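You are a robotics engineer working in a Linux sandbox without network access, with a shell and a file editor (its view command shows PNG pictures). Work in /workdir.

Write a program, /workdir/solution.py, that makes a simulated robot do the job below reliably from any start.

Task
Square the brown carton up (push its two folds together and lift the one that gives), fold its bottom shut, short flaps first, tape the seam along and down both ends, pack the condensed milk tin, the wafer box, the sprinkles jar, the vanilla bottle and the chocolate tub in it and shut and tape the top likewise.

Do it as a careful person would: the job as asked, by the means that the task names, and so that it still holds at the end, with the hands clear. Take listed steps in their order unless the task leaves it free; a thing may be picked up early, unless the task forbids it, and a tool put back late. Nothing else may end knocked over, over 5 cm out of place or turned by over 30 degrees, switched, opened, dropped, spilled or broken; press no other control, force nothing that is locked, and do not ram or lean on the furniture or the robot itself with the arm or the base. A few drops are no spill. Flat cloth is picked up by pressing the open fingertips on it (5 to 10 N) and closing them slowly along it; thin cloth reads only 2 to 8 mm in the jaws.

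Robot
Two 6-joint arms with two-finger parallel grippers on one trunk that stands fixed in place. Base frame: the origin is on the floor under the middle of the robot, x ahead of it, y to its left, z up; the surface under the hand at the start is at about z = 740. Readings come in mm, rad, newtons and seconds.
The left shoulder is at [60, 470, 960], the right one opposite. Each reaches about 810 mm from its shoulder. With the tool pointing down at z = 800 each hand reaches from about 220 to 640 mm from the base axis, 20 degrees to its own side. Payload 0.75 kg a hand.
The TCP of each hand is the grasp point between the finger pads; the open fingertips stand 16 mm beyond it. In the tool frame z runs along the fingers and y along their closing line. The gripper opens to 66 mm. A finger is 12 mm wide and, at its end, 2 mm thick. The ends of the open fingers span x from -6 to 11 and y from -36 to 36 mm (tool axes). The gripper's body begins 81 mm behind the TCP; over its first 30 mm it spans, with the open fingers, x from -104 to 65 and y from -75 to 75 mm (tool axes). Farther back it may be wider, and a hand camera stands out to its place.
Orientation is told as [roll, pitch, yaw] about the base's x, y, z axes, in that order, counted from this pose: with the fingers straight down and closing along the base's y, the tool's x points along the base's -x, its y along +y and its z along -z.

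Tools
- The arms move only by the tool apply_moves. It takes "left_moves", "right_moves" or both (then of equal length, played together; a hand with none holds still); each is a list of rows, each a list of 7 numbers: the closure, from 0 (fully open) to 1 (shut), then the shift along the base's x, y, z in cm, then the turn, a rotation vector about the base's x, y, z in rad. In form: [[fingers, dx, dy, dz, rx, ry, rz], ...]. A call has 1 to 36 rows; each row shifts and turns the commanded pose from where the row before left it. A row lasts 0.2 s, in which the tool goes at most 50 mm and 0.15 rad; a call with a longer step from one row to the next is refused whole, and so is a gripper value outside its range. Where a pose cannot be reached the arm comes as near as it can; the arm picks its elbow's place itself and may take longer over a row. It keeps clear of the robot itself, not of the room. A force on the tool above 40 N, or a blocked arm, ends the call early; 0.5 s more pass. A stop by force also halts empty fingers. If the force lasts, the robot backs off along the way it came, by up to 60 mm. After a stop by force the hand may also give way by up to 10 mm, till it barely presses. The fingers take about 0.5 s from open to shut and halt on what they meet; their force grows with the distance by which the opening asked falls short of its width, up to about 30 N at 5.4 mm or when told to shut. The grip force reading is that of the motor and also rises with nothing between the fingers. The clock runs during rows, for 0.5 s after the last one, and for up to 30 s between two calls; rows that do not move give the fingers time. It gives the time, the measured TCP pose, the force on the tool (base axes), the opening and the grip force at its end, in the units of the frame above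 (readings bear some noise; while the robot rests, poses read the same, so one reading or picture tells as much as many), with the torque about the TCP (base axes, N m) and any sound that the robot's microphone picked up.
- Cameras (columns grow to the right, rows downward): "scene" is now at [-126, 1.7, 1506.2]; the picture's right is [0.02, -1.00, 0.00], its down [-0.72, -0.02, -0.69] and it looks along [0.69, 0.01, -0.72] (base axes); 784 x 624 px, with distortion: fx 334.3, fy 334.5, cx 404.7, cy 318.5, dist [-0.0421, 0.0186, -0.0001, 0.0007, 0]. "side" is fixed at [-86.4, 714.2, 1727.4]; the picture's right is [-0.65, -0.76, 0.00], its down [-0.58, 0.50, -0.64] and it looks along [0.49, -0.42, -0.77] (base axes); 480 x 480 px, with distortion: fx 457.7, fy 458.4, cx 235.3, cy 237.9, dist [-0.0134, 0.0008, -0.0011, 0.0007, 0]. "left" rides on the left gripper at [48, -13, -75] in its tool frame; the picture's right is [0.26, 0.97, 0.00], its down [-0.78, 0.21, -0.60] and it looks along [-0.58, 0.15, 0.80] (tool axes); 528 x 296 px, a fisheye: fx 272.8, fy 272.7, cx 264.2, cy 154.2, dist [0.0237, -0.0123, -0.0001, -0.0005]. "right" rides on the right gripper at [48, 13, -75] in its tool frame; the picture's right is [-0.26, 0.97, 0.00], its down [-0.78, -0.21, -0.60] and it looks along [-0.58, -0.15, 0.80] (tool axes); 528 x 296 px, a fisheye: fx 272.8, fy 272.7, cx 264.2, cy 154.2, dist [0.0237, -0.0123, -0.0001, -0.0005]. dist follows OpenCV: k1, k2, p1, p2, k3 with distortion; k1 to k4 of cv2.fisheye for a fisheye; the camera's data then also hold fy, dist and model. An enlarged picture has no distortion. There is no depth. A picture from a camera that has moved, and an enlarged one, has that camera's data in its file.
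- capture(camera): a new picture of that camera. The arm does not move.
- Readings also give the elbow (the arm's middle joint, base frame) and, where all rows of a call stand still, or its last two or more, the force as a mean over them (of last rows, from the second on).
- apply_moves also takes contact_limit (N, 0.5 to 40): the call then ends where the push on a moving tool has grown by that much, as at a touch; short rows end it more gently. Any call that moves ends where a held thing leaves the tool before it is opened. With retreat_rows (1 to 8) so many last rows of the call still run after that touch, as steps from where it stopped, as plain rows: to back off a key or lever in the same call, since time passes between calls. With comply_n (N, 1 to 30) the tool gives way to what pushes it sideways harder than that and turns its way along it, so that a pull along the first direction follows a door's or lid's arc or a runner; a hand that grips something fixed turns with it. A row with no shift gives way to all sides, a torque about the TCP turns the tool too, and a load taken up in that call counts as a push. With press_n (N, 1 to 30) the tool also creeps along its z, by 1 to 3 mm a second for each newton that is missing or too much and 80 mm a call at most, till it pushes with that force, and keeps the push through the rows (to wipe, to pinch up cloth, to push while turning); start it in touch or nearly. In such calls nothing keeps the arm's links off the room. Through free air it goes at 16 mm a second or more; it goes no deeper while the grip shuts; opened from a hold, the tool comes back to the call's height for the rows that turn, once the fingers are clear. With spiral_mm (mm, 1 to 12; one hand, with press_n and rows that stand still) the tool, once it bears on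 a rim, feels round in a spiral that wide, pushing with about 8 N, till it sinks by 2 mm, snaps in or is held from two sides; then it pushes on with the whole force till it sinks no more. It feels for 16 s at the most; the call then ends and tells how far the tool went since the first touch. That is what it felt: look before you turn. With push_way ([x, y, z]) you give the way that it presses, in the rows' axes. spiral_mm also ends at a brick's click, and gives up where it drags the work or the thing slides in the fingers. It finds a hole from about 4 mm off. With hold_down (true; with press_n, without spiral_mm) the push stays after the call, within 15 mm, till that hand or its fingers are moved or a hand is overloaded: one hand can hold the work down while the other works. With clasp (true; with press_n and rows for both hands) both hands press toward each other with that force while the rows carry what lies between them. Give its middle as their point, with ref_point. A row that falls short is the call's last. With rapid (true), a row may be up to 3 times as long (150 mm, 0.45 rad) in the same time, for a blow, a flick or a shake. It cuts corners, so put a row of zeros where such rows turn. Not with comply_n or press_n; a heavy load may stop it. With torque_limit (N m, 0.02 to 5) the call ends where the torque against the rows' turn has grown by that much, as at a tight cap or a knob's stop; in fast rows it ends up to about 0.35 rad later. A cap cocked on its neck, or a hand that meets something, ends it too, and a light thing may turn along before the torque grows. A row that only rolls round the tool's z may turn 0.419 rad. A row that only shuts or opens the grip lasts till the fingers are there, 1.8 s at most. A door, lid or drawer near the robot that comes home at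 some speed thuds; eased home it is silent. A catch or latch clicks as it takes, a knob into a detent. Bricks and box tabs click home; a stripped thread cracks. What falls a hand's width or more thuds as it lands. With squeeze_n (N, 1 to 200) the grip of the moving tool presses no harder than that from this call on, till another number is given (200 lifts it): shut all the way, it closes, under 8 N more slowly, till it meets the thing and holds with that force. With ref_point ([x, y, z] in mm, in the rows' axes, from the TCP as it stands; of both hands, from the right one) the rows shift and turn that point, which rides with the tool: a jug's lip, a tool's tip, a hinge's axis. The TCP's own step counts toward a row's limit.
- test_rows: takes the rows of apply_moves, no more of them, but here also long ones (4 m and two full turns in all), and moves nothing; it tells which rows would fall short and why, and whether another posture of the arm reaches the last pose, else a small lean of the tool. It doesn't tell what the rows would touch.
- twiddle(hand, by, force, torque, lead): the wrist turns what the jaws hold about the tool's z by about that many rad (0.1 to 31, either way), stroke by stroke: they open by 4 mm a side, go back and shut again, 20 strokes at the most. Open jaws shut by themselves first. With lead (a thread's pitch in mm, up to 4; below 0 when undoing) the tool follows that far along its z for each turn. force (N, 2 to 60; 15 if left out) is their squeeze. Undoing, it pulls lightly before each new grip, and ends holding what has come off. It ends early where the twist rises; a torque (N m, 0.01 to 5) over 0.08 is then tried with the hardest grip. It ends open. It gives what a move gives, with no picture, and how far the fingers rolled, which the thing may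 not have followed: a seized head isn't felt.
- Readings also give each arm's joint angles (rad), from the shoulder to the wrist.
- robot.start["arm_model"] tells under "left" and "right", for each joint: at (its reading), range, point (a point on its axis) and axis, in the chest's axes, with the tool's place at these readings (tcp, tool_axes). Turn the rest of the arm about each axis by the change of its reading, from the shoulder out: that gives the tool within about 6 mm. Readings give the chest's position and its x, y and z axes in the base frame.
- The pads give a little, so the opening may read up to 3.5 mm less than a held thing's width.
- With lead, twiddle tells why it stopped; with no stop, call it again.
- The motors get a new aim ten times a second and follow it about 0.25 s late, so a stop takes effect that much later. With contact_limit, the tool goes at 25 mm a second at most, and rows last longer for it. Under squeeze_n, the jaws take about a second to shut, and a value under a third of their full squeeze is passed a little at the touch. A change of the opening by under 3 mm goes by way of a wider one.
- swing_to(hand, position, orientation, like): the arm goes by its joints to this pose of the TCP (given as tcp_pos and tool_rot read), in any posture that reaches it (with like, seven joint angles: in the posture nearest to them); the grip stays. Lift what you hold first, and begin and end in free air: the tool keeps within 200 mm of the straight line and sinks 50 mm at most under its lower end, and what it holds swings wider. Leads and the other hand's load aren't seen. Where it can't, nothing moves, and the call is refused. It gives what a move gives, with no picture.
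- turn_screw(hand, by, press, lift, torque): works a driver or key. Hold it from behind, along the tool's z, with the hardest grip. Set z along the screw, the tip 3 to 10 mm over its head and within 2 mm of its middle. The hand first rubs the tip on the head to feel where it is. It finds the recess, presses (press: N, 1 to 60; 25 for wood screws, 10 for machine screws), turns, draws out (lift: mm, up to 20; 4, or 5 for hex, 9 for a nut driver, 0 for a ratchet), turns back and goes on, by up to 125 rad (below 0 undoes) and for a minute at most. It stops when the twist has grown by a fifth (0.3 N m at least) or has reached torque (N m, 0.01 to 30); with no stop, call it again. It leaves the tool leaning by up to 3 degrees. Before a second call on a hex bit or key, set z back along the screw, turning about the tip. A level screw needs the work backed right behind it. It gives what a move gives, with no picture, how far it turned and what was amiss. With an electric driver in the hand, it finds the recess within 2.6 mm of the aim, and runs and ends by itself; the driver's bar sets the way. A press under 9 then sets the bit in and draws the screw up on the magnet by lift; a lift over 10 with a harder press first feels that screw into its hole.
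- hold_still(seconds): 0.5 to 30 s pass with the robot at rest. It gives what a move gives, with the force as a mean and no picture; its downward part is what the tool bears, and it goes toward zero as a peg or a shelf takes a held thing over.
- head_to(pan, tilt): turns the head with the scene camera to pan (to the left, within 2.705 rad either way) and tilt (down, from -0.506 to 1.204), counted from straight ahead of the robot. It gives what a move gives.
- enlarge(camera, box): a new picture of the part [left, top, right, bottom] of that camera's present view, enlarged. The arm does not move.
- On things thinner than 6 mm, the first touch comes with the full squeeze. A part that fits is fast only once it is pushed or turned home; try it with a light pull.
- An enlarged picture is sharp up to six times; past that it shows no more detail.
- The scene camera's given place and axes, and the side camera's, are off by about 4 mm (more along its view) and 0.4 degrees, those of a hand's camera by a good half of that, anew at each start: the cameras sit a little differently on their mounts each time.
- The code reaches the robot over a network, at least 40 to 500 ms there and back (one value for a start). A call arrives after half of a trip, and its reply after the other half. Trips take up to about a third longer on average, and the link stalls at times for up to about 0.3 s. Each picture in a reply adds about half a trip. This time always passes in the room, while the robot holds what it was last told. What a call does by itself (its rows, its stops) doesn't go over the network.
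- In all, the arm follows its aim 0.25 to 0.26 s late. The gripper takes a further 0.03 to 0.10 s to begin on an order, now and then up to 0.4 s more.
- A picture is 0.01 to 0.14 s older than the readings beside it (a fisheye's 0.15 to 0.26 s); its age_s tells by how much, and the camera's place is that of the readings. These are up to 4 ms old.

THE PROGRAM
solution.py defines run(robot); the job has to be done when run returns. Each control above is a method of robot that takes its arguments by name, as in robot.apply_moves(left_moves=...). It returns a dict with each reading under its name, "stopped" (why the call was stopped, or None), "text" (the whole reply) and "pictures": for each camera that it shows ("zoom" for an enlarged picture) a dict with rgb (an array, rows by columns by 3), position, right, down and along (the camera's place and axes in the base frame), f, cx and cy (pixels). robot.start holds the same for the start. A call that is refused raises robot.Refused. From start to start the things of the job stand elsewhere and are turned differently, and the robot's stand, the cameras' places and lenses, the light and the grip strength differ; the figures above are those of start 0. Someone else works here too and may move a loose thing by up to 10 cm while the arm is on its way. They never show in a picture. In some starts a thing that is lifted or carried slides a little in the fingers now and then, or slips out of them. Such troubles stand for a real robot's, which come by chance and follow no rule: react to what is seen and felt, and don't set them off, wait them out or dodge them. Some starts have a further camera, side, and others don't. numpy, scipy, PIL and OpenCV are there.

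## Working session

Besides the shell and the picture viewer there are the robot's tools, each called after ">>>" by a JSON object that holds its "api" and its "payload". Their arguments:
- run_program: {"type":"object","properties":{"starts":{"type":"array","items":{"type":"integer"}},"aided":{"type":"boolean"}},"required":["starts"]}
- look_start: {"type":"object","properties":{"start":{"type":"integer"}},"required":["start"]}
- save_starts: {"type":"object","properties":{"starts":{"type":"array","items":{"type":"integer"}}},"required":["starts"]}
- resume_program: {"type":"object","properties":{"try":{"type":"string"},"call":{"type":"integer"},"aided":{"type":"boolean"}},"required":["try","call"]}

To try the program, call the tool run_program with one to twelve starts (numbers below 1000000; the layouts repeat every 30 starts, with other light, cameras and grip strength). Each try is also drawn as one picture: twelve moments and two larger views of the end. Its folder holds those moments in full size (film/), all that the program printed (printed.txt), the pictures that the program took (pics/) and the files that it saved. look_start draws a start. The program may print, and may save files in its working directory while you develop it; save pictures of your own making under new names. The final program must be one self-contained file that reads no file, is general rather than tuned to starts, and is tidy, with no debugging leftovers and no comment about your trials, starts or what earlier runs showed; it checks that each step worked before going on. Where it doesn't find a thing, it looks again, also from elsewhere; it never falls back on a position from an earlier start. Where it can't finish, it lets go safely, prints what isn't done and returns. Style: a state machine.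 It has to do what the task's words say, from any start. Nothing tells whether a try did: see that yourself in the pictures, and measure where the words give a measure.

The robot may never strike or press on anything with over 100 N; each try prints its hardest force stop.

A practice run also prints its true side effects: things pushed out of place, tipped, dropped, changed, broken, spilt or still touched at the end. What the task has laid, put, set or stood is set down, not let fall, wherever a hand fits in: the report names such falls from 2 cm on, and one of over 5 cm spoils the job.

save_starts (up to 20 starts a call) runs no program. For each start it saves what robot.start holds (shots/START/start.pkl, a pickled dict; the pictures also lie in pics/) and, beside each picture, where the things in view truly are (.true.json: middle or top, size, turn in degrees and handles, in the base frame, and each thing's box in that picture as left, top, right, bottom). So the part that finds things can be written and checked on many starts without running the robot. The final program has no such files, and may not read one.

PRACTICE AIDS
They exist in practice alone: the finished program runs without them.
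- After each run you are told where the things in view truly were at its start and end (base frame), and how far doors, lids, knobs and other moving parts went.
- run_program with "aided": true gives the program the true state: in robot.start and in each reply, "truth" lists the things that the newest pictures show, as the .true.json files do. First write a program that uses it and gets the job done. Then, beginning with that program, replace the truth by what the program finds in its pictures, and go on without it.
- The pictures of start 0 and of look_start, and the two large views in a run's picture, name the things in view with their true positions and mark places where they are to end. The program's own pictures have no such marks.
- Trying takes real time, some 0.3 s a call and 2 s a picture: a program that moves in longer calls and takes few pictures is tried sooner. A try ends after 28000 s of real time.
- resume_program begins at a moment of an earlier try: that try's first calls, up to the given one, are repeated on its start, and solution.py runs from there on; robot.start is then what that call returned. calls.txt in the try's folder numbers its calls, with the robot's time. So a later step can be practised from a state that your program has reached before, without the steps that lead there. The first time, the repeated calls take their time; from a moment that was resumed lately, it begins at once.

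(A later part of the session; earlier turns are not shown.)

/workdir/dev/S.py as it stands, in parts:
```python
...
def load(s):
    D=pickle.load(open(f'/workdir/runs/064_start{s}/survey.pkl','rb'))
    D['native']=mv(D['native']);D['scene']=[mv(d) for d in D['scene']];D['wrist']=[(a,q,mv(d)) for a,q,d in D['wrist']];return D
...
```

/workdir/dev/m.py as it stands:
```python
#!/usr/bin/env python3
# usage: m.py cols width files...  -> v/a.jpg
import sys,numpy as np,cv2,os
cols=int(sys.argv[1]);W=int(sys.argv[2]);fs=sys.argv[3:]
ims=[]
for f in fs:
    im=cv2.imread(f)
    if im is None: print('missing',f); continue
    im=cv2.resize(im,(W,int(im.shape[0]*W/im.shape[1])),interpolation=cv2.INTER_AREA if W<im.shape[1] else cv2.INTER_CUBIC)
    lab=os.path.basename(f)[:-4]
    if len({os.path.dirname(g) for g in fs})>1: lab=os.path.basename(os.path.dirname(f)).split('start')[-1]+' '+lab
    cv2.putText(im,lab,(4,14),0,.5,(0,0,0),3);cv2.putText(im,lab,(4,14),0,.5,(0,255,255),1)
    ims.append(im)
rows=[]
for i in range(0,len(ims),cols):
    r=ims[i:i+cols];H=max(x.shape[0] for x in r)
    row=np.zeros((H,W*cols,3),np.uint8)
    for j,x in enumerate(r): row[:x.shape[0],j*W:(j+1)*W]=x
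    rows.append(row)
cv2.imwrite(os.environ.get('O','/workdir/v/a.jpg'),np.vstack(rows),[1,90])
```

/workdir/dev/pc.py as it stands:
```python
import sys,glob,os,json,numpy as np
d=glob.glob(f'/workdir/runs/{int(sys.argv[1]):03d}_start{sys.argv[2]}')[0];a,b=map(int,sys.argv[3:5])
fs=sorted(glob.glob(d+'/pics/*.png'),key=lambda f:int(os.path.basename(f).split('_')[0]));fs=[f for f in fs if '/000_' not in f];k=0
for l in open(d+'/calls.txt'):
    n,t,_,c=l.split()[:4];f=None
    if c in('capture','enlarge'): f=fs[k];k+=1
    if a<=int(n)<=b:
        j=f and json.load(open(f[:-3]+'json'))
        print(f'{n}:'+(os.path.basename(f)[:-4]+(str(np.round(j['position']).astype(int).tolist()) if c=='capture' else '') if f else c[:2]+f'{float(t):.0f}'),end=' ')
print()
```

```bash
cd /workdir && cat dev/S.py; cat dev/chk; cat dev/mk; sed -n 1,112p src/p5.py
```

```text
exec(open('/workdir/dev/L.py').read())
exec(open('/workdir/dev/wrap.py').read().split('_sv=Eyes')[0])
def mv(d):
    v=View.__new__(View);v.__dict__.update(d);return v
SS=(1,2,4,8,9,13,15,18,19,21,23,29)
def load(s):
    D=pickle.load(open(f'/workdir/runs/064_start{s}/survey.pkl','rb'))
    D['native']=mv(D['native']);D['scene']=[mv(d) for d in D['scene']];D['wrist']=[(a,q,mv(d)) for a,q,d in D['wrist']];return D
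def sheet(ims,cols,f='/workdir/v/a.jpg',w=None):
    ims=[np.asarray(i) for i in ims];ims=[np.dstack([i]*3) if i.ndim==2 else i for i in ims];ims=[np.clip(i,0,255).astype(np.uint8) for i in ims]
    if w: ims=[cv2.resize(i,(w,int(i.shape[0]*w/i.shape[1])),interpolation=cv2.INTER_AREA) for i in ims]
    H,W=max(i.shape[0] for i in ims),max(i.shape[1] for i in ims);R=(len(ims)+cols-1)//cols;o=np.zeros((R*H,cols*W,3),np.uint8)
    for k,i in enumerate(ims): o[k//cols*H:k//cols*H+i.shape[0],k%cols*W:k%cols*W+i.shape[1]]=i
    Image.fromarray(o).save(f,quality=90)
def loadc(s):
    D=load(s);m,o,se,sh=pickle.load(open(f'/workdir/v/cal{s}.pkl','rb'))
    R=D['native'].axes;SEAT.update(se)
    D['scene']=[v.carried((D['native'].place,R),(D['native'].moved(m['scene']).place,D['native'].moved(m['scene']).axes)) for v in D['scene']]
    D['wrist']=[(a,q+o[a],v.moved(m[a]).carried(forward(a,q,NOMINAL),forward(a,q+o[a]))) for a,q,v in D['wrist']]
    return D
def sights(D):
    rest=[body(s,postures(s,REST[s],TOOL_DOWN)[0]) for s in SIDES]
    return [Sight(v,rest+TRUNK[:1]) for v in D['scene']],[Sight(v,[fingers(a,q,66)]) for a,q,v in D['wrist']]
def fingers(side,q,opening):
    p,R=forward(side,q)[:2];l=hand_balls(side,opening)[len(PALM)+1:];return Balls(p+l[:,:3]@R.T,l[:,3])
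def dots(v,P,im=None,k=2,col=(0,255,0)):
    im=cv2.resize(v.rgb,None,fx=k,fy=k,interpolation=cv2.INTER_CUBIC) if im is None else im
    for p in (v.project(P)+.5)*k-.5: cv2.circle(im,tuple(np.clip(p,-99,9999).round().astype(int).tolist()),1,col,-1)
    return im
def cdots(S,c,im=None,k=2,col=(0,0,255)):
    e,_,b=board_edges(c);return dots(S.view,e[S.shows(e[:,0],b),0],im,k,col)

def rdir(a):
    a=str(a).split('_');return glob.glob(f'/workdir/runs/{int(a[0]):03d}_'+(f'start{a[1]}' if a[1:] else '*'))[0]
def mark(r,k):
    J,name,se,GA[:]=undump(open(sorted(glob.glob(rdir(r)+'/m[0-9]*.pkl'))[k],'rb').read(),None);SEAT.update(se);return J
def looks(r): return [undump(open(f,'rb').read(),None) for f in sorted(glob.glob(rdir(r)+'/look*.pkl'))]
def hands(r):
    K='view screens side pose opening T state carton gun goods packed carried GA fn'.split()
    return [dict(zip(K,undump(open(f,'rb').read(),None)),f=f) for f in sorted(glob.glob(rdir(r)+'/hand*.pkl'))]
def pic(f):
    d=json.load(open(f.rsplit('.',1)[0]+'.json'));d['rgb']=np.array(Image.open(f).convert('RGB'));return View(d)
def strips(d):
    fs=sorted(glob.glob(d+'/pics/*zoom*.[pj][np]g'))[:4];SEAT.update(dict.fromkeys(SIDES,NOMINAL))
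    rest=[body(s,postures(s,REST[s],TOOL_DOWN)[0]) for s in SIDES]
    return [Sight(pic(f),rest+TRUNK[:1]) for f in fs] if len(fs)==4 else None
def reading(s,f):
    """side and joint readings that belong to a hand picture of a final-form run (needs save_starts)"""
    side='left' if 'left' in os.path.basename(f) else 'right';st=pickle.load(open(f'/workdir/shots/{s}/start.pkl','rb'))
    p0,R0=forward(side,np.delete(st[side+'_joint angles'],2),NOMINAL)[:2];v0=View(st['pictures'][side]);v=pic(f)
    A0,A=(x.axes if abs(np.array(st['pictures'][side]['along'])@v0.axes[:,2]-1)<1e-3 else x.axes.T for x in (v0,v))
    R=A@A0.T@R0;p=v.place-A@A0.T@(v0.place-p0);keep=SEAT[side];SEAT[side]=NOMINAL;q=postures(side,p,R);SEAT[side]=keep
    return side,q,v
_kn=Kind.__new__
Kind.__new__=lambda c,*a,**k:_kn(c,*(a[:7]+(1.0,)+a[7:] if len(a)==8 else a),**k)
#!/bin/sh
cd /workdir; python3 dev/pk.py "$@"; cp v/a.jpg v/b.jpg; python3 dev/tp.py "$@"; python3 -c "
import cv2,numpy as np
cv2.imwrite('v/a.jpg',np.vstack([cv2.imread('v/a.jpg'),cv2.imread('v/b.jpg')]),[1,92])"
#!/usr/bin/env python3
# mk "python settings" [run markindex]
import sys,glob,base64,zlib,os
s=''.join(open(f).read() for f in sorted(glob.glob('/workdir/src/p*.py')))+open('/workdir/dev/wrap.py').read()
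for a in sys.argv[1].split('@'): s+='\n'+(open('/workdir/dev/'+a).read() if a.endswith('.py') else a)+'\n'
if len(sys.argv)>2:
    a=sys.argv[2].split('_');r=glob.glob(f'/workdir/runs/{int(a[0]):03d}_'+(f'start{a[1]}' if a[1:] else '*'))[0];f=glob.glob(f'{r}/m{int(sys.argv[3]):02d}_*.pkl')[0];t=float(f[:-4].split('_')[-1])
    s+=f'\nRESUME={base64.b64encode(zlib.compress(open(f,"rb").read()))!r}\n'
    L=[l.split() for l in open(r+'/calls.txt')]
    print(os.path.basename(r),os.path.basename(f),min(L,key=lambda l:abs(float(l[1])-t))[:3])
open('/workdir/solution.py','w').write(s)


# ---------------------------------------------------------------- the job

FURNITURE = [Solid([550, 0, TABLE - 40], [340, 1000, 40])]
UNSEEN = [Solid([600, 0, 800], [400, 1000, 80]), Solid([800, 0, 900], [180, 1000, 150])]
REST = {'left': np.array([280.0, 430.0, 1080.0]), 'right': np.array([280.0, -520.0, 1080.0])}
MOST_STEPS, MOST_TROUBLES, MOST_REPEATS = 130, 16, 5
WIDE = 108
# The room asked for around a hand that takes a good. The map of the room errs on the safe side, so it may be cut into at need.
LEEWAYS = 6, 1, -6, -14
PAIRS = [BACK, FRONT], [NEAR, FAR]
SQUARE = range(84, 97, 3)
SHUT = dict.fromkeys(range(4), (85, 95))
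SPRUNG = {**SHUT, BACK: (25, 95), FRONT: (25, 95)}


class Job:
    """The state machine. Each state is a method that does one step, checks it and returns the next state."""

    def __init__(self, robot):
        self.arms = Arms(robot)
        self.eyes = Eyes(robot, self.arms)
        self.carton = self.gun = self.gun_place = self.flat_place = self.place = None
        self.goods, self.packed = {}, {}
        self.creased = self.upright = self.shut = self.taped = False
        self.carried = self.missing = self.hold = None
        self.fold_height, self.leeway = 9.0, LEEWAYS[0]
        self.passes = self.regrips = 0
        self.vain_tries = []

    # ---- helpers

    def station(self, upright, corner=90.0, flaps=(0, 0, 0, 0)):
        """The carton where both hands can work on it."""
        return Carton.standing(*self.place, -48 if upright else -46, upright, corner, flaps)

    def opened(self):
        """The job as it will be when the carton stands open for packing."""
        later = copy.copy(self)
        later.carton = (self.carton if self.upright else self.station(True)).folded(dict.fromkeys(range(4), -60))
        return later

    def around(self, *but):
        """All that an arm may run into, but for some things."""
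        if not self.carton:
            return UNSEEN
        things = [thing for thing in (self.carton, self.gun, self.eyes.room) if thing not in but]
        goods = [good.solid() for name, good in {**self.goods, **self.packed}.items() if name not in but]
        return FURNITURE + goods + [solid for thing in things for solid in thing.solids()]

    def begin(self, side, stroke, grip=None, but=()):
        """Take a hand to the first pose of a stroke, in the posture that suits all of it."""
        path = ease(side, stroke)[1]
        if path is None:
            raise Trouble(f'the {side} arm cannot follow its stroke')
        self.arms.travel(side, path[0], self.around(*but), grip)

    def rest(self, *sides):
        for side in sides or SIDES:
            if norm(self.arms.pose(side)[0] - REST[side]) > 30:
                self.begin(side, [(REST[side], TOOL_DOWN)])

    def begin_both(self, strokes, grip):
        """Take both hands to their strokes; the one whose place is free goes first."""
        paths = {side: ease(side, strokes[side])[1] for side in SIDES}
        if any(path is None for path in paths.values()):
            raise Trouble('an arm cannot follow its stroke')
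        room = {side: body(side, paths[side][0]).clearance([self.arms.body(OTHER[side])]) for side in SIDES}
        first = max(SIDES, key=room.get)
        if room[first] < 20:
            self.rest(OTHER[first])
        for side in (first, OTHER[first]):
            self.arms.travel(side, paths[side][0], self.around(), grip)

    def look(self, expected=None, flaps=None, corners=None, reach=12):
        """Find the carton again. Flaps gives the least and the greatest angle of those flaps that have been moved."""
        expected, flaps = expected or self.carton, flaps or {}
        play = [np.ptp(flaps[k]) / 2 if k in flaps else 7.5 * (expected.c[2] > 0.5) for k in range(4)]
        expected = expected.folded({k: np.mean(span) for k, span in flaps.items()})
        screens = [good.solid() for good in self.goods.values()]
        rating, seen = self.eyes.carton(expected, reach, [expected.corner] if corners is None else corners, play, screens)
        if rating < 0.15:
            raise Trouble('the carton is not as expected')
        self.carton = seen
        return seen

    def likeliest(self, guesses, reach):
        """The one of some ways for the carton to lie or stand that suits the picture best."""
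        return max(guesses, key=lambda guess: self.eyes.carton(guess, reach, [guess.corner], 10 * (guess.flaps == 0), [])[0])

    def was_moved(self):
        """Tells whether the carton lies elsewhere than it did."""
        before = self.carton
        return norm(self.look(reach=WIDE).centre - before.centre) > 12

    # ---- finding things and making room

    def tour(self):
        """Shots of the table from all outlooks that are free."""
        shots = []
        for side in SIDES:
            for q in OUTLOOKS:
                if not self.carton or body(side, q).clearance(self.around()) > 20:
                    self.arms.travel(side, q, self.around(), 0)
                    shots.append(self.eyes.shot(side))
            for a in (-50, 50) if self.upright and side == 'right' else ():
                self.begin(side, [(self.carton.at(a, 0, 90), leaning(-np.sign(a) * self.carton.a, 12, 180))], 0)
                shots.append(self.eyes.shot(side))
            self.rest(side)
        return shots
```

```bash
cd /workdir && cat dev/pk.py; cat > dev/nudge.py <<'E'
import sys,glob,json,os,numpy as np
from PIL import Image
for d in sorted(sum((glob.glob(f'/workdir/runs/{r}_start*') for r in sys.argv[1:]),[])):
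    fs=sorted(glob.glob(d+'/pics/*.png'),key=lambda f:int(os.path.basename(f).split('_')[0]))
    out=[]
    for f in fs:
        if 'zoom' not in f: continue
        j=json.load(open(f[:-3]+'json'));w,h=Image.open(f).size
        r=np.array(j['along'])+np.array(j['right'])*(w/2-j['cx'])/j['f']+np.array(j['down'])*(h/2-j['cy'])/j['f']
        t=(840-j['position'][2])/r[2];p=np.array(j['position'])+t*r
        out.append((int(os.path.basename(f).split('_')[0]),p[0],p[1],w/j['f']*t,h/j['f']*t))
    o=np.array(out)
    # pack looks: a zoom directly followed by another zoom, wide carton
    k=[i for i in range(len(o)-1) if o[i,0]>200 and 330<o[i,3]<460 and 300<o[i,4]<460 and abs(o[i,2]+90)<70]
    print(os.path.basename(d),' '.join('%d:%.0f,%.0f'%tuple(o[i,:3]) for i in k))
E
python3 dev/nudge.py 097 | cut -c1-420
```

```text
import sys,glob,json,cv2,numpy as np,os
rows=[]
for d in sorted(glob.glob(f'/workdir/runs/{int(sys.argv[1]):03d}_*')):
    s=d.split('start')[-1]
    if sys.argv[2:] and s not in sys.argv[2:]: continue
    fs=sorted(glob.glob(d+'/pics/*.png'),key=lambda f:int(os.path.basename(f).split('_')[0]));got=None
    for a,b in zip(fs[22:],fs[23:]):
        j=json.load(open(a[:-3]+'json'));p=j['position']
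        if 'right' in a and 'zoom' in b and 270<p[0]<540 and -290<p[1]<-10 and j['along'][2]<-.6 and p[2]<1060 and not(p[0]>500 and p[1]<-220): got=a,b
    r=np.zeros((300,390,3),np.uint8)
    if got:
        b=cv2.imread(got[1]);h,w=b.shape[:2];r=cv2.resize(b[int(h*.15):int(h*.8),int(w*.15):int(w*.85)],(390,300),interpolation=cv2.INTER_AREA)
        r=(255*(r/255)**.6).astype(np.uint8)
    a=(255*(cv2.resize(cv2.imread(got[0]),(390,219))/255)**.6).astype(np.uint8) if got else np.zeros((219,390,3),np.uint8)
    r=cv2.resize(r,(260,200),interpolation=cv2.INTER_AREA)
    cv2.putText(r,s,(3,14),0,.5,(0,0,0),3);cv2.putText(r,s,(3,14),0,.5,(0,255,255),1);rows.append(r)
rows+=[0*rows[0]]*(-len(rows)%6)
cv2.imwrite('/workdir/v/a.jpg',np.vstack([np.hstack(rows[i:i+6]) for i in range(0,len(rows),6)]),[1,92])
097_start156 253:393,-136 517:375,-124 528:375,-110 529:378,-107
097_start157 225:396,-153 523:378,-147 524:380,-148 578:378,-150 579:380,-150
097_start158 471:382,-160
097_start159 609:372,-153 610:370,-152 653:372,-153 654:370,-155
097_start160 245:395,-157 521:382,-152 531:384,-137 532:385,-136
097_start161 
097_start162 260:395,-146 549:377,-143 560:378,-129 561:377,-127
097_start163 241:397,-148 507:377,-137 517:379,-123 518:381,-119
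097_start164 552:383,-159
097_start165 
097_start166 
097_start167 
```

```bash
cd /workdir && sed -i 's/330<o\[i,3\]<460 and 300<o\[i,4\]<460 and abs(o\[i,2\]+90)<70/480<o[i,3]<640 and 400<o[i,4]<560 and abs(o[i,2]+150)<45 and abs(o[i,1]-385)<40 and (o[i+1,0]==o[i,0]+1 or o[i+1,0]==o[i,0]+4 or o[i+1,0]==o[i,0]+5)/; s/print(os.path.basename(d).*/q=o[k];print(os.path.basename(d),*["%d:%.0f"%(b[0],np.hypot(*(b-a)[1:3])) for a,b in zip(q,q[1:]) if np.hypot(*(b-a)[1:3])>4],"|",len(k))/' dev/nudge.py && python3 dev/nudge.py 089 097 | cut -c1-420
```

```text
089_start144 562:17 | 14
089_start145 | 0
089_start146 | 13
089_start147 432:18 | 12
089_start148 478:18 | 14
089_start149 465:18 | 11
089_start150 434:18 513:28 | 12
089_start151 | 15
089_start152 | 11
089_start153 | 14
089_start154 | 11
089_start155 468:18 | 12
097_start156 289:12 | 13
097_start157 486:25 | 13
097_start158 | 12
097_start159 578:19 | 15
097_start160 500:17 | 12
097_start161 | 12
097_start162 211:14 298:13 | 13
097_start163 486:17 | 13
097_start164 297:6 520:18 | 14
097_start165 468:5 | 10
097_start166 498:18 | 12
097_start167 | 13
```

```bash
cd /workdir && python3 dev/pc.py 097 157 409 432; cat > solution.py <<'E'
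def run(robot):
    r = robot.hold_still(seconds=0.5)
    print(r['text'][:900])
    robot.capture(camera='right')
    robot.enlarge(camera='scene', box=[340, 170, 620, 420])
E
```

```text
409:461_zoom 410:462_zoom 411:ap881 412:ap884 413:ho886 414:466_right[312, 91, 940] 415:ap888 416:ap890 417:ap891 418:ho892 419:471_right[318, 92, 906] 420:ap898 421:ap900 422:ap902 423:ap903 424:ap905 425:ho906 426:478_right[307, -153, 949] 427:ap908 428:ap911 429:482_zoom 430:ap915 431:ap919 432:ap925 
```

>>> {"api": "resume_program", "payload": {"try": "097_start157", "call": 420}}

```text
start 157: the program ran to its end; ended at 901 s after 3 calls; force stops 0; side effects: kit milk is still touched; picture: runs/098_start157/film.png
truly, at the start (base frame, mm): brown carton middle [433.0, -59.0, 742.0], turned -84.0 degrees; condensed milk tin middle [519.0, 123.0, 773.0], turned 105.0 degrees; brown carton inside top [384.0, -64.0, 818.0], turned -84.0 degrees; wafer box middle [693.0, 228.0, 780.0], turned -158.0 degrees; sprinkles jar middle [655.0, 116.0, 777.0], turned -99.0 degrees; vanilla bottle middle [369.0, 152.0, 781.0], turned 160.0 degrees; chocolate tub middle [541.0, 204.0, 767.0], turned 15.0 degrees; brown carton left bottom flap middle [341.0, -43.0, 748.0], turned to 0.0 degrees (shut 90.0, open 0.0); brown carton front bottom flap middle [340.0, -69.0, 742.0], turned to 0.0 degrees (shut 90.0, open 0.0); brown carton left wall middle [430.0, -34.0, 748.0], turned to 2.0 degrees (shut 90.0, open 0.0); brown carton back bottom flap middle [356.0, -218.0, 751.0], turned to 0.0 degrees (shut 90.0, open 0.0); brown carton back wall middle [449.0, -208.0, 751.0], turned to 178.0 degrees (shut 90.0, open 0.0); coil spring middle [423.0, 276.0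, 762.0], turned -90.0 degrees; avocado wedge middle [332.0, 306.0, 756.0], turned -84.0 degrees; brown carton left top flap middle [520.0, -24.0, 748.0], turned to 0.0 degrees (shut 90.0, open 0.0); brown carton front top flap middle [526.0, -48.0, 742.0], turned to 0.0 degrees (shut 90.0, open 0.0)
truly, at the end (base frame, mm): brown carton middle [454.0, -88.0, 797.0], turned -49.0 degrees; condensed milk tin middle [341.0, -146.0, 926.0], turned -49.0 degrees; brown carton inside top [397.0, -139.0, 748.0], turned -49.0 degrees; wafer box middle [416.0, -187.0, 787.0], turned 34.0 degrees; sprinkles jar middle [456.0, -142.0, 785.0], turned 171.0 degrees; vanilla bottle middle [350.0, -90.0, 788.0], turned -144.0 degrees; chocolate tub middle [401.0, -98.0, 774.0], turned -67.0 degrees; brown carton back top flap middle [318.0, -216.0, 871.0], turned to -61.2 degrees (shut 90.0, open 0.0); brown carton left top flap middle [308.0, -40.0, 867.0], turned to -61.9 degrees (shut 90.0, open 0.0); brown carton back wall middle [343.0, -194.0, 797.0], turned to 92.6 degrees (shut 90.0, open 0.0); brown carton left wall middle [332.0, -64.0, 797.0], turned to 87.4 degrees (shut 90.0, open 0.0); brown carton front top flap middle [479.0, -67.0, 873.0], turned to -59.3 degrees (shut 90.0, open 0.0); brown carton right top flap middle [488.0, -241.0, 870.0], turned to -57.6 degrees (shut 90.0, open 0.0); brown carton right wall middle [466.0, -218.0, 797.0], turned to 87.4 degrees (shut 90.0, open 0.0); brown carton left bottom flap middle [358.0, -92.0, 745.0], turned to 89.8 degrees (shut 90.0, open 0.0); brown carton back bottom flap middle [372.0, -169.0, 742.0], turned to 90.0 degrees (shut 90.0, open 0.0)
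truly, parts that move: brown carton left bottom flap turns from 90 (shut) to 0 (open) degrees: 0 at the start, 0 to 100.9 on the way, 89.8 at the end; brown carton front bottom flap turns from 90 (shut) to 0 (open) degrees: 0 at the start, -3.5 to 90.3 on the way, 90.1 at the end; brown carton left wall turns from 90 (shut) to 0 (open) degrees: 2 at the start, 2 to 93.6 on the way, 87.4 at the end; brown carton back bottom flap turns from 90 (shut) to 0 (open) degrees: 0 at the start, -10.1 to 90.3 on the way, 90 at the end; brown carton back wall turns from 90 (shut) to 0 (open) degrees: 178 at the start, 86.4 to 178 on the way, 92.6 at the end; brown carton left top flap turns from 90 (shut) to 0 (open) degrees: 0 at the start, -61.9 to 0 on the way, -61.9 at the end; brown carton front top flap turns from 90 (shut) to 0 (open) degrees: 0 at the start, -59.7 to 2.5 on the way, -59.3 at the end; brown carton back top flap turns from 90 (shut) to 0 (open) degrees: 0 at the start, -61.6 to 5.3 on the way, -61.2 at the end
clock: 899.7
left_tcp_pos: [285.5, 428.8, 1080.7]
left_tool_rot: [-0.038, -0.035, -0.044]
left_contact_force: [1.2, -0.4, 0.4]
left_mean force: [1.33, -0.23, -0.1]
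left_moment: [-0.04, 0.0, 0.0]
left_opening: 66.0
left_grasp_force: 0.1
left_joint angles: [0.15, -0.452, 0.0, 1.943, 0.035, 1.614, 0.108]
left_elbow: [-17.1, 482.0, 1256.0]
right_tcp_pos: [341.1, -139.2, 951.5]
right_tool_rot: [0.026, 0.159, 0.674]
right_contact_force: [5.9, 6.9, -2.5]
right_mean force: [5.9, 6.86, -1.53]
right_moment: [-0.1, 0.07, 0.05]
right_opening: 53.4
right_grasp_force: 25.1
right_joint angles: [0.843, 0.4, 0.0, 1.389, 0.052, 1.506, 0.162]
right_elbow: [174.1, -342.1, 1213.0]
chest position: [0.1, 0.1, 960.1]
chest axes: [[1.0, 0.0, 0.0], [0.0, 1.0, 0.0], [0.0, 0.0, 1.0]]
head pan, tilt: [0.002, 0.899]
```

```bash
cd /workdir && cp v/final97.py solution.py && ls runs/098_start157/pics && python3 dev/m.py 2 700 $(ls runs/098_start157/pics/*right.png | tail -1) $(ls runs/098_start157/pics/*zoom.png | tail -1)
```

```text
475_right.json
475_right.png
476_zoom.json
476_zoom.png
```

View /workdir/v/a.jpg

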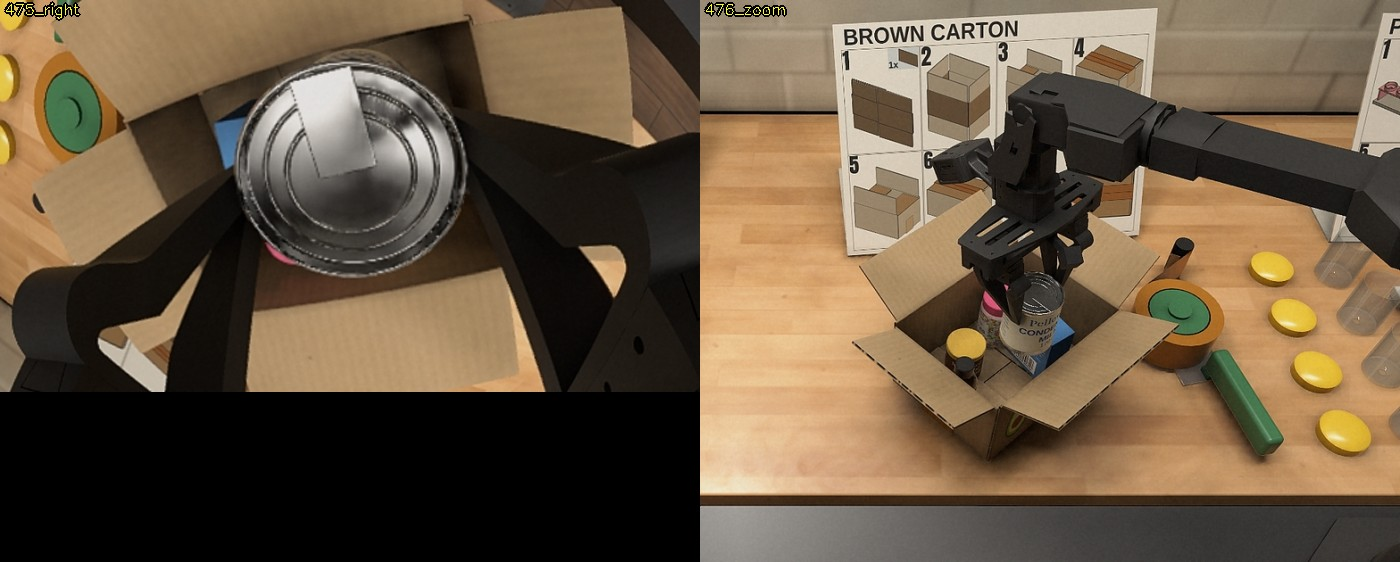

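```bash
cd /workdir && grep -n "class Arm" -A175 src/p1.py | cut -d- -f2- | cut -c1-170
```

```text
155:class Arm:
    """One arm: its calibration, what it bears, its goal and the command that leads there."""

    def __init__(self, side):
        self.side, SEAT[side] = side, NOMINAL
        self.offset = np.zeros(6)
        self.way = np.zeros(6)
        self.loads, self.held = [], []
        self.grip = 0.0
        self.q = self.command = None

    def calibrate(self, offset, seat):
        self.q, self.offset, SEAT[self.side] = self.q + offset - self.offset, offset, seat

    def steer(self, q):
        """The pose to command so that the soft joints come to stand at the true angles q."""
        self.way = np.clip(self.way + (q - self.q) / 0.004, -1, 1)
        tau = torques(self.side, q, self.loads)
        lag = GIVE * tau - self.way * (DRAG + DRAG_BY_LOAD * np.abs(tau))
        self.q = q
        return forward(self.side, q - self.offset - lag, NOMINAL)[:2]

    def row(self, p, R, grip):
        """The row that takes the command to this pose."""
        shift, spin = np.round((p - self.command[0]) / 10, 2), np.round(rotvec(R @ self.command[1].T), 3)
        self.command, self.grip = (self.command[0] + 10 * shift, rotation(spin) @ self.command[1]), grip
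        return [float(grip), *shift.tolist(), *spin.tolist()]

    def press(self, force):
        """From the next move on, bear down with the fingertips."""
        self.loads = [(TIP, force * Z)] if force else []


188:class Arms:
    """Both arms, moved through true tool poses."""

    def __init__(self, robot):
        self.robot = robot
        self.last = robot.start
        self.heard = ''  #D
        self.arm = {side: Arm(side) for side in SIDES}
        for side in SIDES:
            self.adopt(side)

    def __getitem__(self, side):
        return self.arm[side]

    def joints(self, side):
        return np.delete(self.last[side + '_joint angles'], 2) + self[side].offset

    def pose(self, side):
        return forward(side, self.joints(side))[:2]

    def goal(self, side):
        return forward(side, self[side].q)[:2]

    def opening(self, side):
        return self.last[side + '_opening']

    def body(self, side):
        return body(side, self.joints(side), self.opening(side), self[side].held)

    def adopt(self, side):
        """Take the measured pose for the commanded one."""
        R = Rotation.from_euler('xyz', self.last[side + '_tool_rot']).as_matrix() @ TOOL_DOWN
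        self[side].command, self[side].q = (np.array(self.last[side + '_tcp_pos'], float), R), self.joints(side)

    def swing(self, side, q):
        """Go to a posture by an absolute command, which the relative rows then count from; tells whether the robot did."""
        arm, before = self[side], self[side].q
        p, R = arm.steer(q)
        rpy = Rotation.from_matrix(R @ TOOL_DOWN).as_euler('xyz')
        try:
            self.last = self.robot.swing_to(hand=side, position=p.tolist(), orientation=rpy.tolist(),
                                            like=np.insert(q - arm.offset, 2, 0).tolist())
        except self.robot.Refused:
            print('   refused', side, sys.exc_info()[1], np.degrees(before), np.degrees(q))  #D
            arm.q = before
            return False
        arm.command = p, R
        if self.last['stopped']:
            self.adopt(side)
            raise Trouble(self.last['stopped'])
        return True

    def settle(self):
        """Give both arms a known command that keeps them where they are."""
        for side in SIDES:
            self.adopt(side)
            with contextlib.suppress(Trouble):
                self.swing(side, np.clip(self[side].q, LOW + 0.05, HIGH - 0.05))

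    def play(self, frames, rest=0, **options):
        """Run through frames, each a dict of (posture, closure) by side."""
        sides = list(frames[0])
        steps = [{s: (*self[s].command, self[s].grip) for s in sides}]
        for frame in frames:
            old, new = steps[-1], {s: (*self[s].steer(q), grip) for s, (q, grip) in frame.items()}
            n = max(count(old[s], new[s], 49, 8.4) for s in sides)
            steps += [{s: (*blend(old[s], new[s], (k + 1) / n), new[s][2]) for s in sides} for k in range(n)]
        steps += [steps[-1]] * rest
        for first in range(1, len(steps), 36):
            rows = {s + '_moves': [self[s].row(*step[s]) for step in steps[first:first + 36]] for s in sides}
            self.last = self.robot.apply_moves(**rows, **options)
            lines = self.last['text'].split('\n')
            self.heard += ' '.join(line for line in lines if 'heard' in line)  #D
            why = self.last['stopped'] or next((line for line in lines if 'out of reach' in line), None)
            if why:
                print('   why', why[60:330])  #D
                raise Trouble(why)
        for s in sides:
            if np.abs(self.joints(s) - self[s].q).max() > 1:
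                self[s].q = self.joints(s)

    def move(self, left=None, right=None, speed=150.0, spin=35.0, rest=0, **options):
        """Go straight through way points (position, axes[, closure]) of one hand or, in step, of both. None keeps a part as it is."""
        paths = {s: w if isinstance(w, list) else [w] for s, w in zip(SIDES, (left, right)) if w is not None}
        frames = [{s: (self[s].q, self[s].grip) for s in paths}]
        for i in range(max(map(len, paths.values()))):
            legs = {}
            for s, path in paths.items():
                a, w = forward(s, frames[-1][s][0]), path[min(i, len(path) - 1)]
                b = a[0] if w[0] is None else np.asarray(w[0], float), a[1] if w[1] is None else w[1]
                legs[s] = a, b, w[2] if len(w) > 2 else frames[-1][s][1]
            n = max(count(a, b, 0.2 * speed, 0.2 * spin) for a, b, _ in legs.values())
            for k in range(1, n + 1):
                frames.append({s: (posture(s, *blend(a, b, k / n), frames[-1][s][0]), grip) for s, (a, b, grip) in legs.items()})
                for s in paths:
                    if frames[-1][s][0] is None or np.abs(frames[-1][s][0] - frames[-2][s][0]).max() > 2:
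                        raise Trouble(f'the {s} hand cannot reach {np.round(legs[s][1][0])}')
        self.play(frames[1:], rest, **options)

    def shift(self, left=None, right=None, **options):
        self.move(**{s: (self.goal(s)[0] + by, None) for s, by in zip(SIDES, (left, right)) if by is not None}, **options)

    def route(self, side, start, goal, solids, safe=22.0):
        """Postures between which the arm can go straight in joint space without touching anything."""
        held, nodes = self[side].held, []
        for q in (start, goal):
            p, R = forward(side, q)[:2]
            inward = unit((SHOULDER[side] - p) * LEVEL)
            aside = 60 * Z + 45 * heading(np.arange(0, 360, 60))
            for step in (50 * Z, 130 * Z + 30 * inward, -60 * R[:, 2], 100 * Z - 100 * R[:, 2], 150 * Z + 150 * inward, *aside):
                nodes.append(posture(side, p + step, R, q))
        spread = np.random.default_rng(0).uniform(-1, 1, (80, 6)) * [0.6, 0.5, 0.5, 0.4, 0.5, 0.5] - [0, 0.4, 0, 0, 0, 0]
        nodes += [q for q in np.linspace(start, goal, 80) + spread if abs(q[4]) > 0.4]
        nodes = np.array([start, goal] + [q for q in nodes if q is not None and margin(q) > 0.06])
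        centres = body(side, nodes, 66, held).centres[:, ::4]
        length = norm(centres[:, None] - centres).max(-1) + 40 * norm(nodes[:, None] - nodes) + 30
        opening = max(self.opening(side), 66 * (1 - self[side].grip))

        def room(path):
            balls = body(side, path, opening, held)
            return np.array([balls.clearance([solid]) for solid in solids]), balls.centres[:, ::4]

        def clear(path):
            have, where = room(path)
            allowed = [at_ends[:, k, None] - 2 + 0.1 * np.maximum(norm(where - centres[k]).max(-1) - 30, 0) for k in (0, 1)]
            return (have >= np.minimum(np.minimum(*allowed), safe)).all(0)

        at_ends = room(nodes[:2])[0]
        length[:, ~clear(nodes)] = np.inf
        checked = set()
        for _ in range(400):
            before = dijkstra(length, indices=0, return_predecessors=True)[1]
            if before[1] < 0:
                break
            way = [1]
            while way[0]:
                way.insert(0, before[way[0]])
            for i, j in zip(way, way[1:]):
                if (i, j) not in checked and not clear(glide(nodes[i], nodes[j], int(length[i, j] / 15))).all():
                    length[i, j] = length[j, i] = np.inf
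                    break
                checked.add((i, j))
            else:
                return nodes[way]
        if safe > 3:
            return self.route(side, start, goal, solids, safe / 3)
        raise Blocked(f'the {side} arm finds no free way')

    def travel(self, side, goal, solids, grip=None, speed=260.0):
        """Take one arm to a posture through free air; where the wrist passes through straight, it swings by its joints."""
        arm = self[side]
        way = self.route(side, arm.q, goal, TRUNK + list(solids) + [self.body(OTHER[side])])
        track = []
        for a, b in zip(way, way[1:]):
            n = max(count(forward(side, a), forward(side, b), 0.17 * speed, 7.4), int(np.abs(b - a).max() / 0.2) + 1)
            track += list(glide(a, b, n + 1)[1:])
        grip = arm.grip if grip is None else grip
        frames = [{side: (q, max(grip, arm.grip))} for q in track[:-1]] + [{side: (goal, grip)}]
        while frames:
            bends = np.array([frame[side][0][4] for frame in frames]) * np.sign(arm.q[4])
            if bends.min() >= 0:
                return self.play(frames)
            across = np.argmax(bends < 0)
            before = max(np.flatnonzero(bends[:across] > 0.2) + 1, default=0)
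            after = across + min(np.flatnonzero(np.abs(bends[across:]) > 0.2), default=len(frames) - 1 - across)
            if before:
                self.play(frames[:before])
            if not self.swing(side, frames[after][side][0]):
                self.play(frames[before:after + 1])
                if np.abs(self.joints(side) - frames[after][side][0]).max() > 0.5:
                    raise Trouble(f'the {side} wrist did not turn over')
            frames = frames[after:]
```

```bash
cd /workdir && cat dev/ed.py dev/final; diff -r src v/src97 && echo src-same; cat dev/wrap.py | cut -c1-220
```

```text
import glob
def sub(a,b,n=1):
    hit=[f for f in glob.glob('/workdir/src/p*.py') if a in open(f).read()]
    assert len(hit)==1,(hit,a);s=open(hit[0]).read();assert n==0 or s.count(a)==n,(s.count(a),a);open(hit[0],'w').write(s.replace(a,b))
def between(a,b,new):
    hit=[f for f in glob.glob('/workdir/src/p*.py') if a in open(f).read()]
    assert len(hit)==1,(hit,a);s=open(hit[0]).read();assert s.count(a)==1,a;i=s.index(a);j=s.index(b,i+1) if b else len(s);open(hit[0],'w').write(s[:i]+new+s[j:])
#!/bin/bash
cd /workdir; cat $(LC_ALL=C ls src/p*.py) | grep -v '#D$' > solution.py; python3 -c "import solution" ; rm -rf __pycache__; wc solution.py; grep -n 'print(\|open(' solution.py
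src-same


# ======== dev wrapper
import json,pickle,time,base64,traceback,io,os
from PIL import Image
np.set_printoptions(precision=1,suppress=True,linewidth=200)
TB=[];TR={};NS=[0];RESUME=None;STOP=();SNAP=();START=None;VERB=();CUR=['']
def truth(r):
    T={t['name'].replace('brown carton ',''):t for t in r.get('truth') or []};TR.update(T);return T
def true_carton(T,e):
    up=e.far_flaps>45;W=['left','right','front','back'] if up else ['left','right','back','front'];end=['top','bottom'] if up else ['bottom','top']
    names=[w+' wall' if w!='front' else 'brown carton' for w in W]+[f'{w} {x} flap' for x in end for w in W]
    fl=[T[n]['now'] if n in T else a for n,a in zip(names[4:8],e.flaps)]
    th=T['left wall']['now'] if 'left wall' in T else 180-T['back wall']['now'] if 'back wall' in T else T['right wall']['now'] if 'right wall' in T else None
    th=e.corner if th is None else 180-th if up else th
    mk=lambda x:Carton(e.centre+x[:3],rotation(x[3:]/100)@e.axes,th,fl,e.far_flaps)
    f=least_squares(lambda x:np.concatenate([s.centre-T[n]['centre'] for s,n in zip(mk(x).solids(),names) if n in T]+[x*.01]),np.zeros(6),loss='soft_l1')
    c=mk(f.x);c.tilt=np.degrees(norm(f.x[3:5]/100));return c
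def true_good(T,n):
    t=T[n];g=Good(n,t['centre'],turn(Z,t.get('yaw',0)));g.tilt=t['tilt'];return g
def true_gun(T):
    g=T['green tape gun'];return Gun(*(np.array(g['centre'])-turn(Z,g['yaw'])@[-141.5,50.5,0])[:2],g['yaw'])
def cs(c): return f"C{I(c.centre)} y{c.yaw:.0f} th{c.corner:.0f} f{I(c.flaps)}"+(f" t{c.tilt:.0f}" if getattr(c,'tilt',0)>2 else '')
def snap(J,tag,at=None,size=200):
    at=np.array([450,0,780.]) if not J.carton else J.carton.centre if at is None else np.array(at,float)
    Image.fromarray(J.eyes.zoom(corners(at-[size,size,50],at+[size,size,120])).rgb).save(f'a{NS[0]:02d}_{tag}.jpg',quality=90);NS[0]+=1
class _P(pickle.Pickler):
    def persistent_id(s,o):
        if o is s.robot: return 'robot'
        if isinstance(o,type) and globals().get(o.__name__) is o and o.__module__==Job.__module__: return o.__name__
class _U(pickle.Unpickler):
    def persistent_load(s,n): return s.robot if n=='robot' else globals()[n]
def dump(o,robot,f):
    with open(f,'wb') as h: p=_P(h,2);p.robot=robot;p.dump(o)
def undump(b,robot):
    u=_U(io.BytesIO(b));u.robot=robot;return u.load()
GA=[np.zeros(3),0.];FIX=False;NL=[0]
Room.__getstate__=lambda s:dict(height=s.height.astype(np.float16),elbow_room=s.elbow_room.astype(np.float16))
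def _rs(s,d):
    s.height,s.elbow_room=d['height'].astype(float),d['elbow_room'].astype(float);s.field=s.CELL*(ndimage.distance_transform_edt(s.CELL*np.arange(70)>=s.height[...,None]).astype(np.float32)-.5)
Room.__setstate__=_rs
def mine(p): return turn(Z,GA[1])@p+GA[0]
def I(v): return '['+' '.join(str(int(round(x))) for x in v)+']'
_sv=Eyes.survey
def _survey(E,shots):
    r=_sv(E,shots)
    if all(n in TR for n in GOODS):
        P=[(true_good(TR,n).centre,g.centre) for n,g in r[2].items()]+[(true_gun(TR).at(Gun.ROLL),r[1].at(Gun.ROLL))]*3*('green tape gun' in TR)
        x=least_squares(lambda x:np.concatenate([(turn(Z,x[2])@a-b)[:2]+x[:2] for a,b in P]+[[x[2]]]),np.zeros(3),loss='cauchy').x;GA[:]=x*LEVEL,x[2]
        print('   survey miss',I([norm(mine(a)-b) for a,b in P[:6]]))
    return r
Eyes.survey=_survey
_fc=fit_carton
def fit_carton(S,e,reach,corners,play):
    r,c=_fc(S,e,reach,corners,play);T=truth(CUR[1].arms.last);t=None
    if 'brown carton' in T or 'back wall' in T:
        t0=true_carton(T,c);t=Carton(c.centre,c.axes,t0.corner,t0.flaps,e.far_flaps).moved([*mine(t0.centre)[:2],t0.yaw+GA[1]])
        if e.c[2]<.5: t.centre[2]=Carton.lying(0,0,0,t.corner).centre[2]
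        d=np.r_[c.pose-t.pose,c.corner-t.corner];df=(c.flaps-t.flaps)*(np.array(play)>0);df[:2]*=t.flaps[2]<30;bad=norm(d[:2])>5 or abs(d[2])>3 or abs(d[3])>4 or abs(df).max()>9 or r<.15
        if bad or CUR[0] in VERB: print(f'   look{NL[0]}',f'{r:.2f}',I(d),I(df),'!'*int(bad))
    dump(([(s.view,s.screens) for s in S],e,reach,list(corners),play,t,t and t0,CUR[0]),None if 0 else CUR[1].arms.robot,f'look{NL[0]:02d}.pkl');NL[0]+=1
    return (1,t) if t and bad and FIX else (r,c)
def log(*a): print(*a,file=open('log.txt','a'))
_hs=Eyes.hand_sight
def _hs2(E,side,*a):
    s=_hs(E,side,*a)
    if CUR[0] not in('survey','search'):
        J=CUR[1];dump((s.view,s.screens,side,E.arms.pose(side),E.arms.opening(side),dict(TR),CUR[0],J.carton,J.gun,J.goods,J.packed,J.carried,GA,sys._getframe(2).f_code.co_name),E.robot,f'hand{NH[0]:02d}.pkl');NH[0]+=1
    return s
Eyes.hand_sight=_hs2;NH=[0];import sys
_ah=Eyes.at_hand
def _at(E,side,g,*a):
    s=_ah(E,side,g,*a);T=truth(E.arms.last)
    if g.name in TR and (not s or norm(s.centre-mine(TR[g.name]['centre']))>3): print('   at_hand',NH[0]-1,s and I(s.centre-mine(TR[g.name]['centre'])),I(g.centre-mine(TR[g.name]['centre'])))
    return s
Eyes.at_hand=_at
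def things(J,T):
    o=[];A=J.arms
    for n in GOODS:
        g={**J.goods,**J.packed}.get(n)
        if n in T and g:
            c=mine(T[n]['centre']);side=[s for s in SIDES if A[s].held]
            if J.carried and J.carried[0].name==n and side:
                p,R=A.pose(side[0]);o.append(f"{n.split()[-1]}@{I((c-p)@R+J.carried[1].point@J.carried[1].axes)}t{T[n]['tilt']:.0f}")
            elif norm(c-g.centre)>4 or T[n]['tilt']>4: o.append(f"{n.split()[-1]}{I(c-g.centre)}t{T[n]['tilt']:.0f}")
    g=T.get('green tape gun')
    if g and J.gun:
        if A['right'].held and not J.carried:
            p,R=A.pose('right');o.append('gun@'+I(Gun.hold(52)@((mine(g['centre'])-p)@R)+Gun.HANDLE-[-141.5,50.5,0]))
        elif norm(mine(g['centre'])-J.gun.at([-141.5,50.5,0]))>6: o.append('gun'+I(mine(g['centre'])-J.gun.at([-141.5,50.5,0]))+f"t{g['tilt']:.0f}")
    return o
_play=Arms.play
def _lp(A,frames,*a,**k):
    try: _play(A,frames,*a,**k)
    finally:
        T=truth(A.last);J=CUR[1]
        if J.carton:
            s=cs(true_carton(T,J.carton)) if T and CUR[0] not in('make_room',) else ''
            log(f"{A.last['clock']:.0f}",CUR[0],*[f"{x[0]}:e{I(A.pose(x)[0]-A.goal(x)[0])} o{A.opening(x):.0f}" for x in frames[0]],s,*things(J,T),*[l[l.index('heard')+6:][:40] for l in A.last['text'].split('\n') if 'hea
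Arms.play=_lp
def run(robot):
    if RESUME:
        import zlib
        J,name,se,GA[:]=undump(zlib.decompress(base64.b64decode(RESUME)),robot);SEAT.update(se);J.arms.last=robot.start;state=getattr(J,START or name)
    else: J=Job(robot);state=J.survey
    CUR[1:]=[J];truth(robot.start);n=0;seen={};bad=0
    try:
        while state:
            name=CUR[0]=state.__name__;last=J.arms.last;t=last['clock'];seen[name]=seen.get(name,0)+1
            J.arms.last=None;dump((J,name,SEAT,GA),robot,f'm{n:02d}_{name}_{t:.1f}.pkl');J.arms.last=last
            if (name in STOP and n) or seen[name]>(24 if name=='pack' else 10 if name in('make_room','slide','spread','raise_flaps','check_tape') else 5): break
            t0=time.process_time()
            try: state=state()
            except Trouble as e:
                bad+=1
                TB.append(str(e))
                if bad>7 or TB.count(str(e))>2: raise
                print('   TROUBLE',name,str(e)[:100],*things(J,truth(J.arms.last)));snap(J,'trouble');state=J.recover
            T=truth(J.arms.last)
            print(n,name,f"t{J.arms.last['clock']:.0f}",cs(true_carton(T,J.carton)) if T and name not in('make_room','take_gun','pack') else '',*things(J,T));n+=1
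            if name in SNAP: snap(J,name)
    except Exception:
        print('FAIL',CUR[0],traceback.format_exc()[-330:]);snap(J,'fail')
    print(' '*2500)

_an=Eyes.anywhere;NG=[0]
def _an2(E,name,shots,carton,others):
    v=E.strips();sc=carton.solids()+others
    dump(([(s.view,s.screens) for s in [E.head_sight(x,sc) for x in v]+[E.hand_sight(*x,sc) for x in shots]],name,carton,others,dict(TR),GA),E.robot,f'any{NG[0]:02d}.pkl');NG[0]+=1
    return _an(E,name,shots,carton,others)
Eyes.anywhere=_an2
_hg=Eyes.held_gun
def _hg2(E,side):
    h=_hg(E,side);g=[x for x in things(CUR[1],truth(E.arms.last)) if 'gun@' in x];print('',*g,end='')
    if g and not h and side=='right' and int(g[0][:-1].split()[-1])>-9: print(' FALSE ALARM');return CUR[1].hold
    return h
Eyes.held_gun=_hg2
Eyes.__getstate__=lambda s:{**s.__dict__,'first_views':[]}
```

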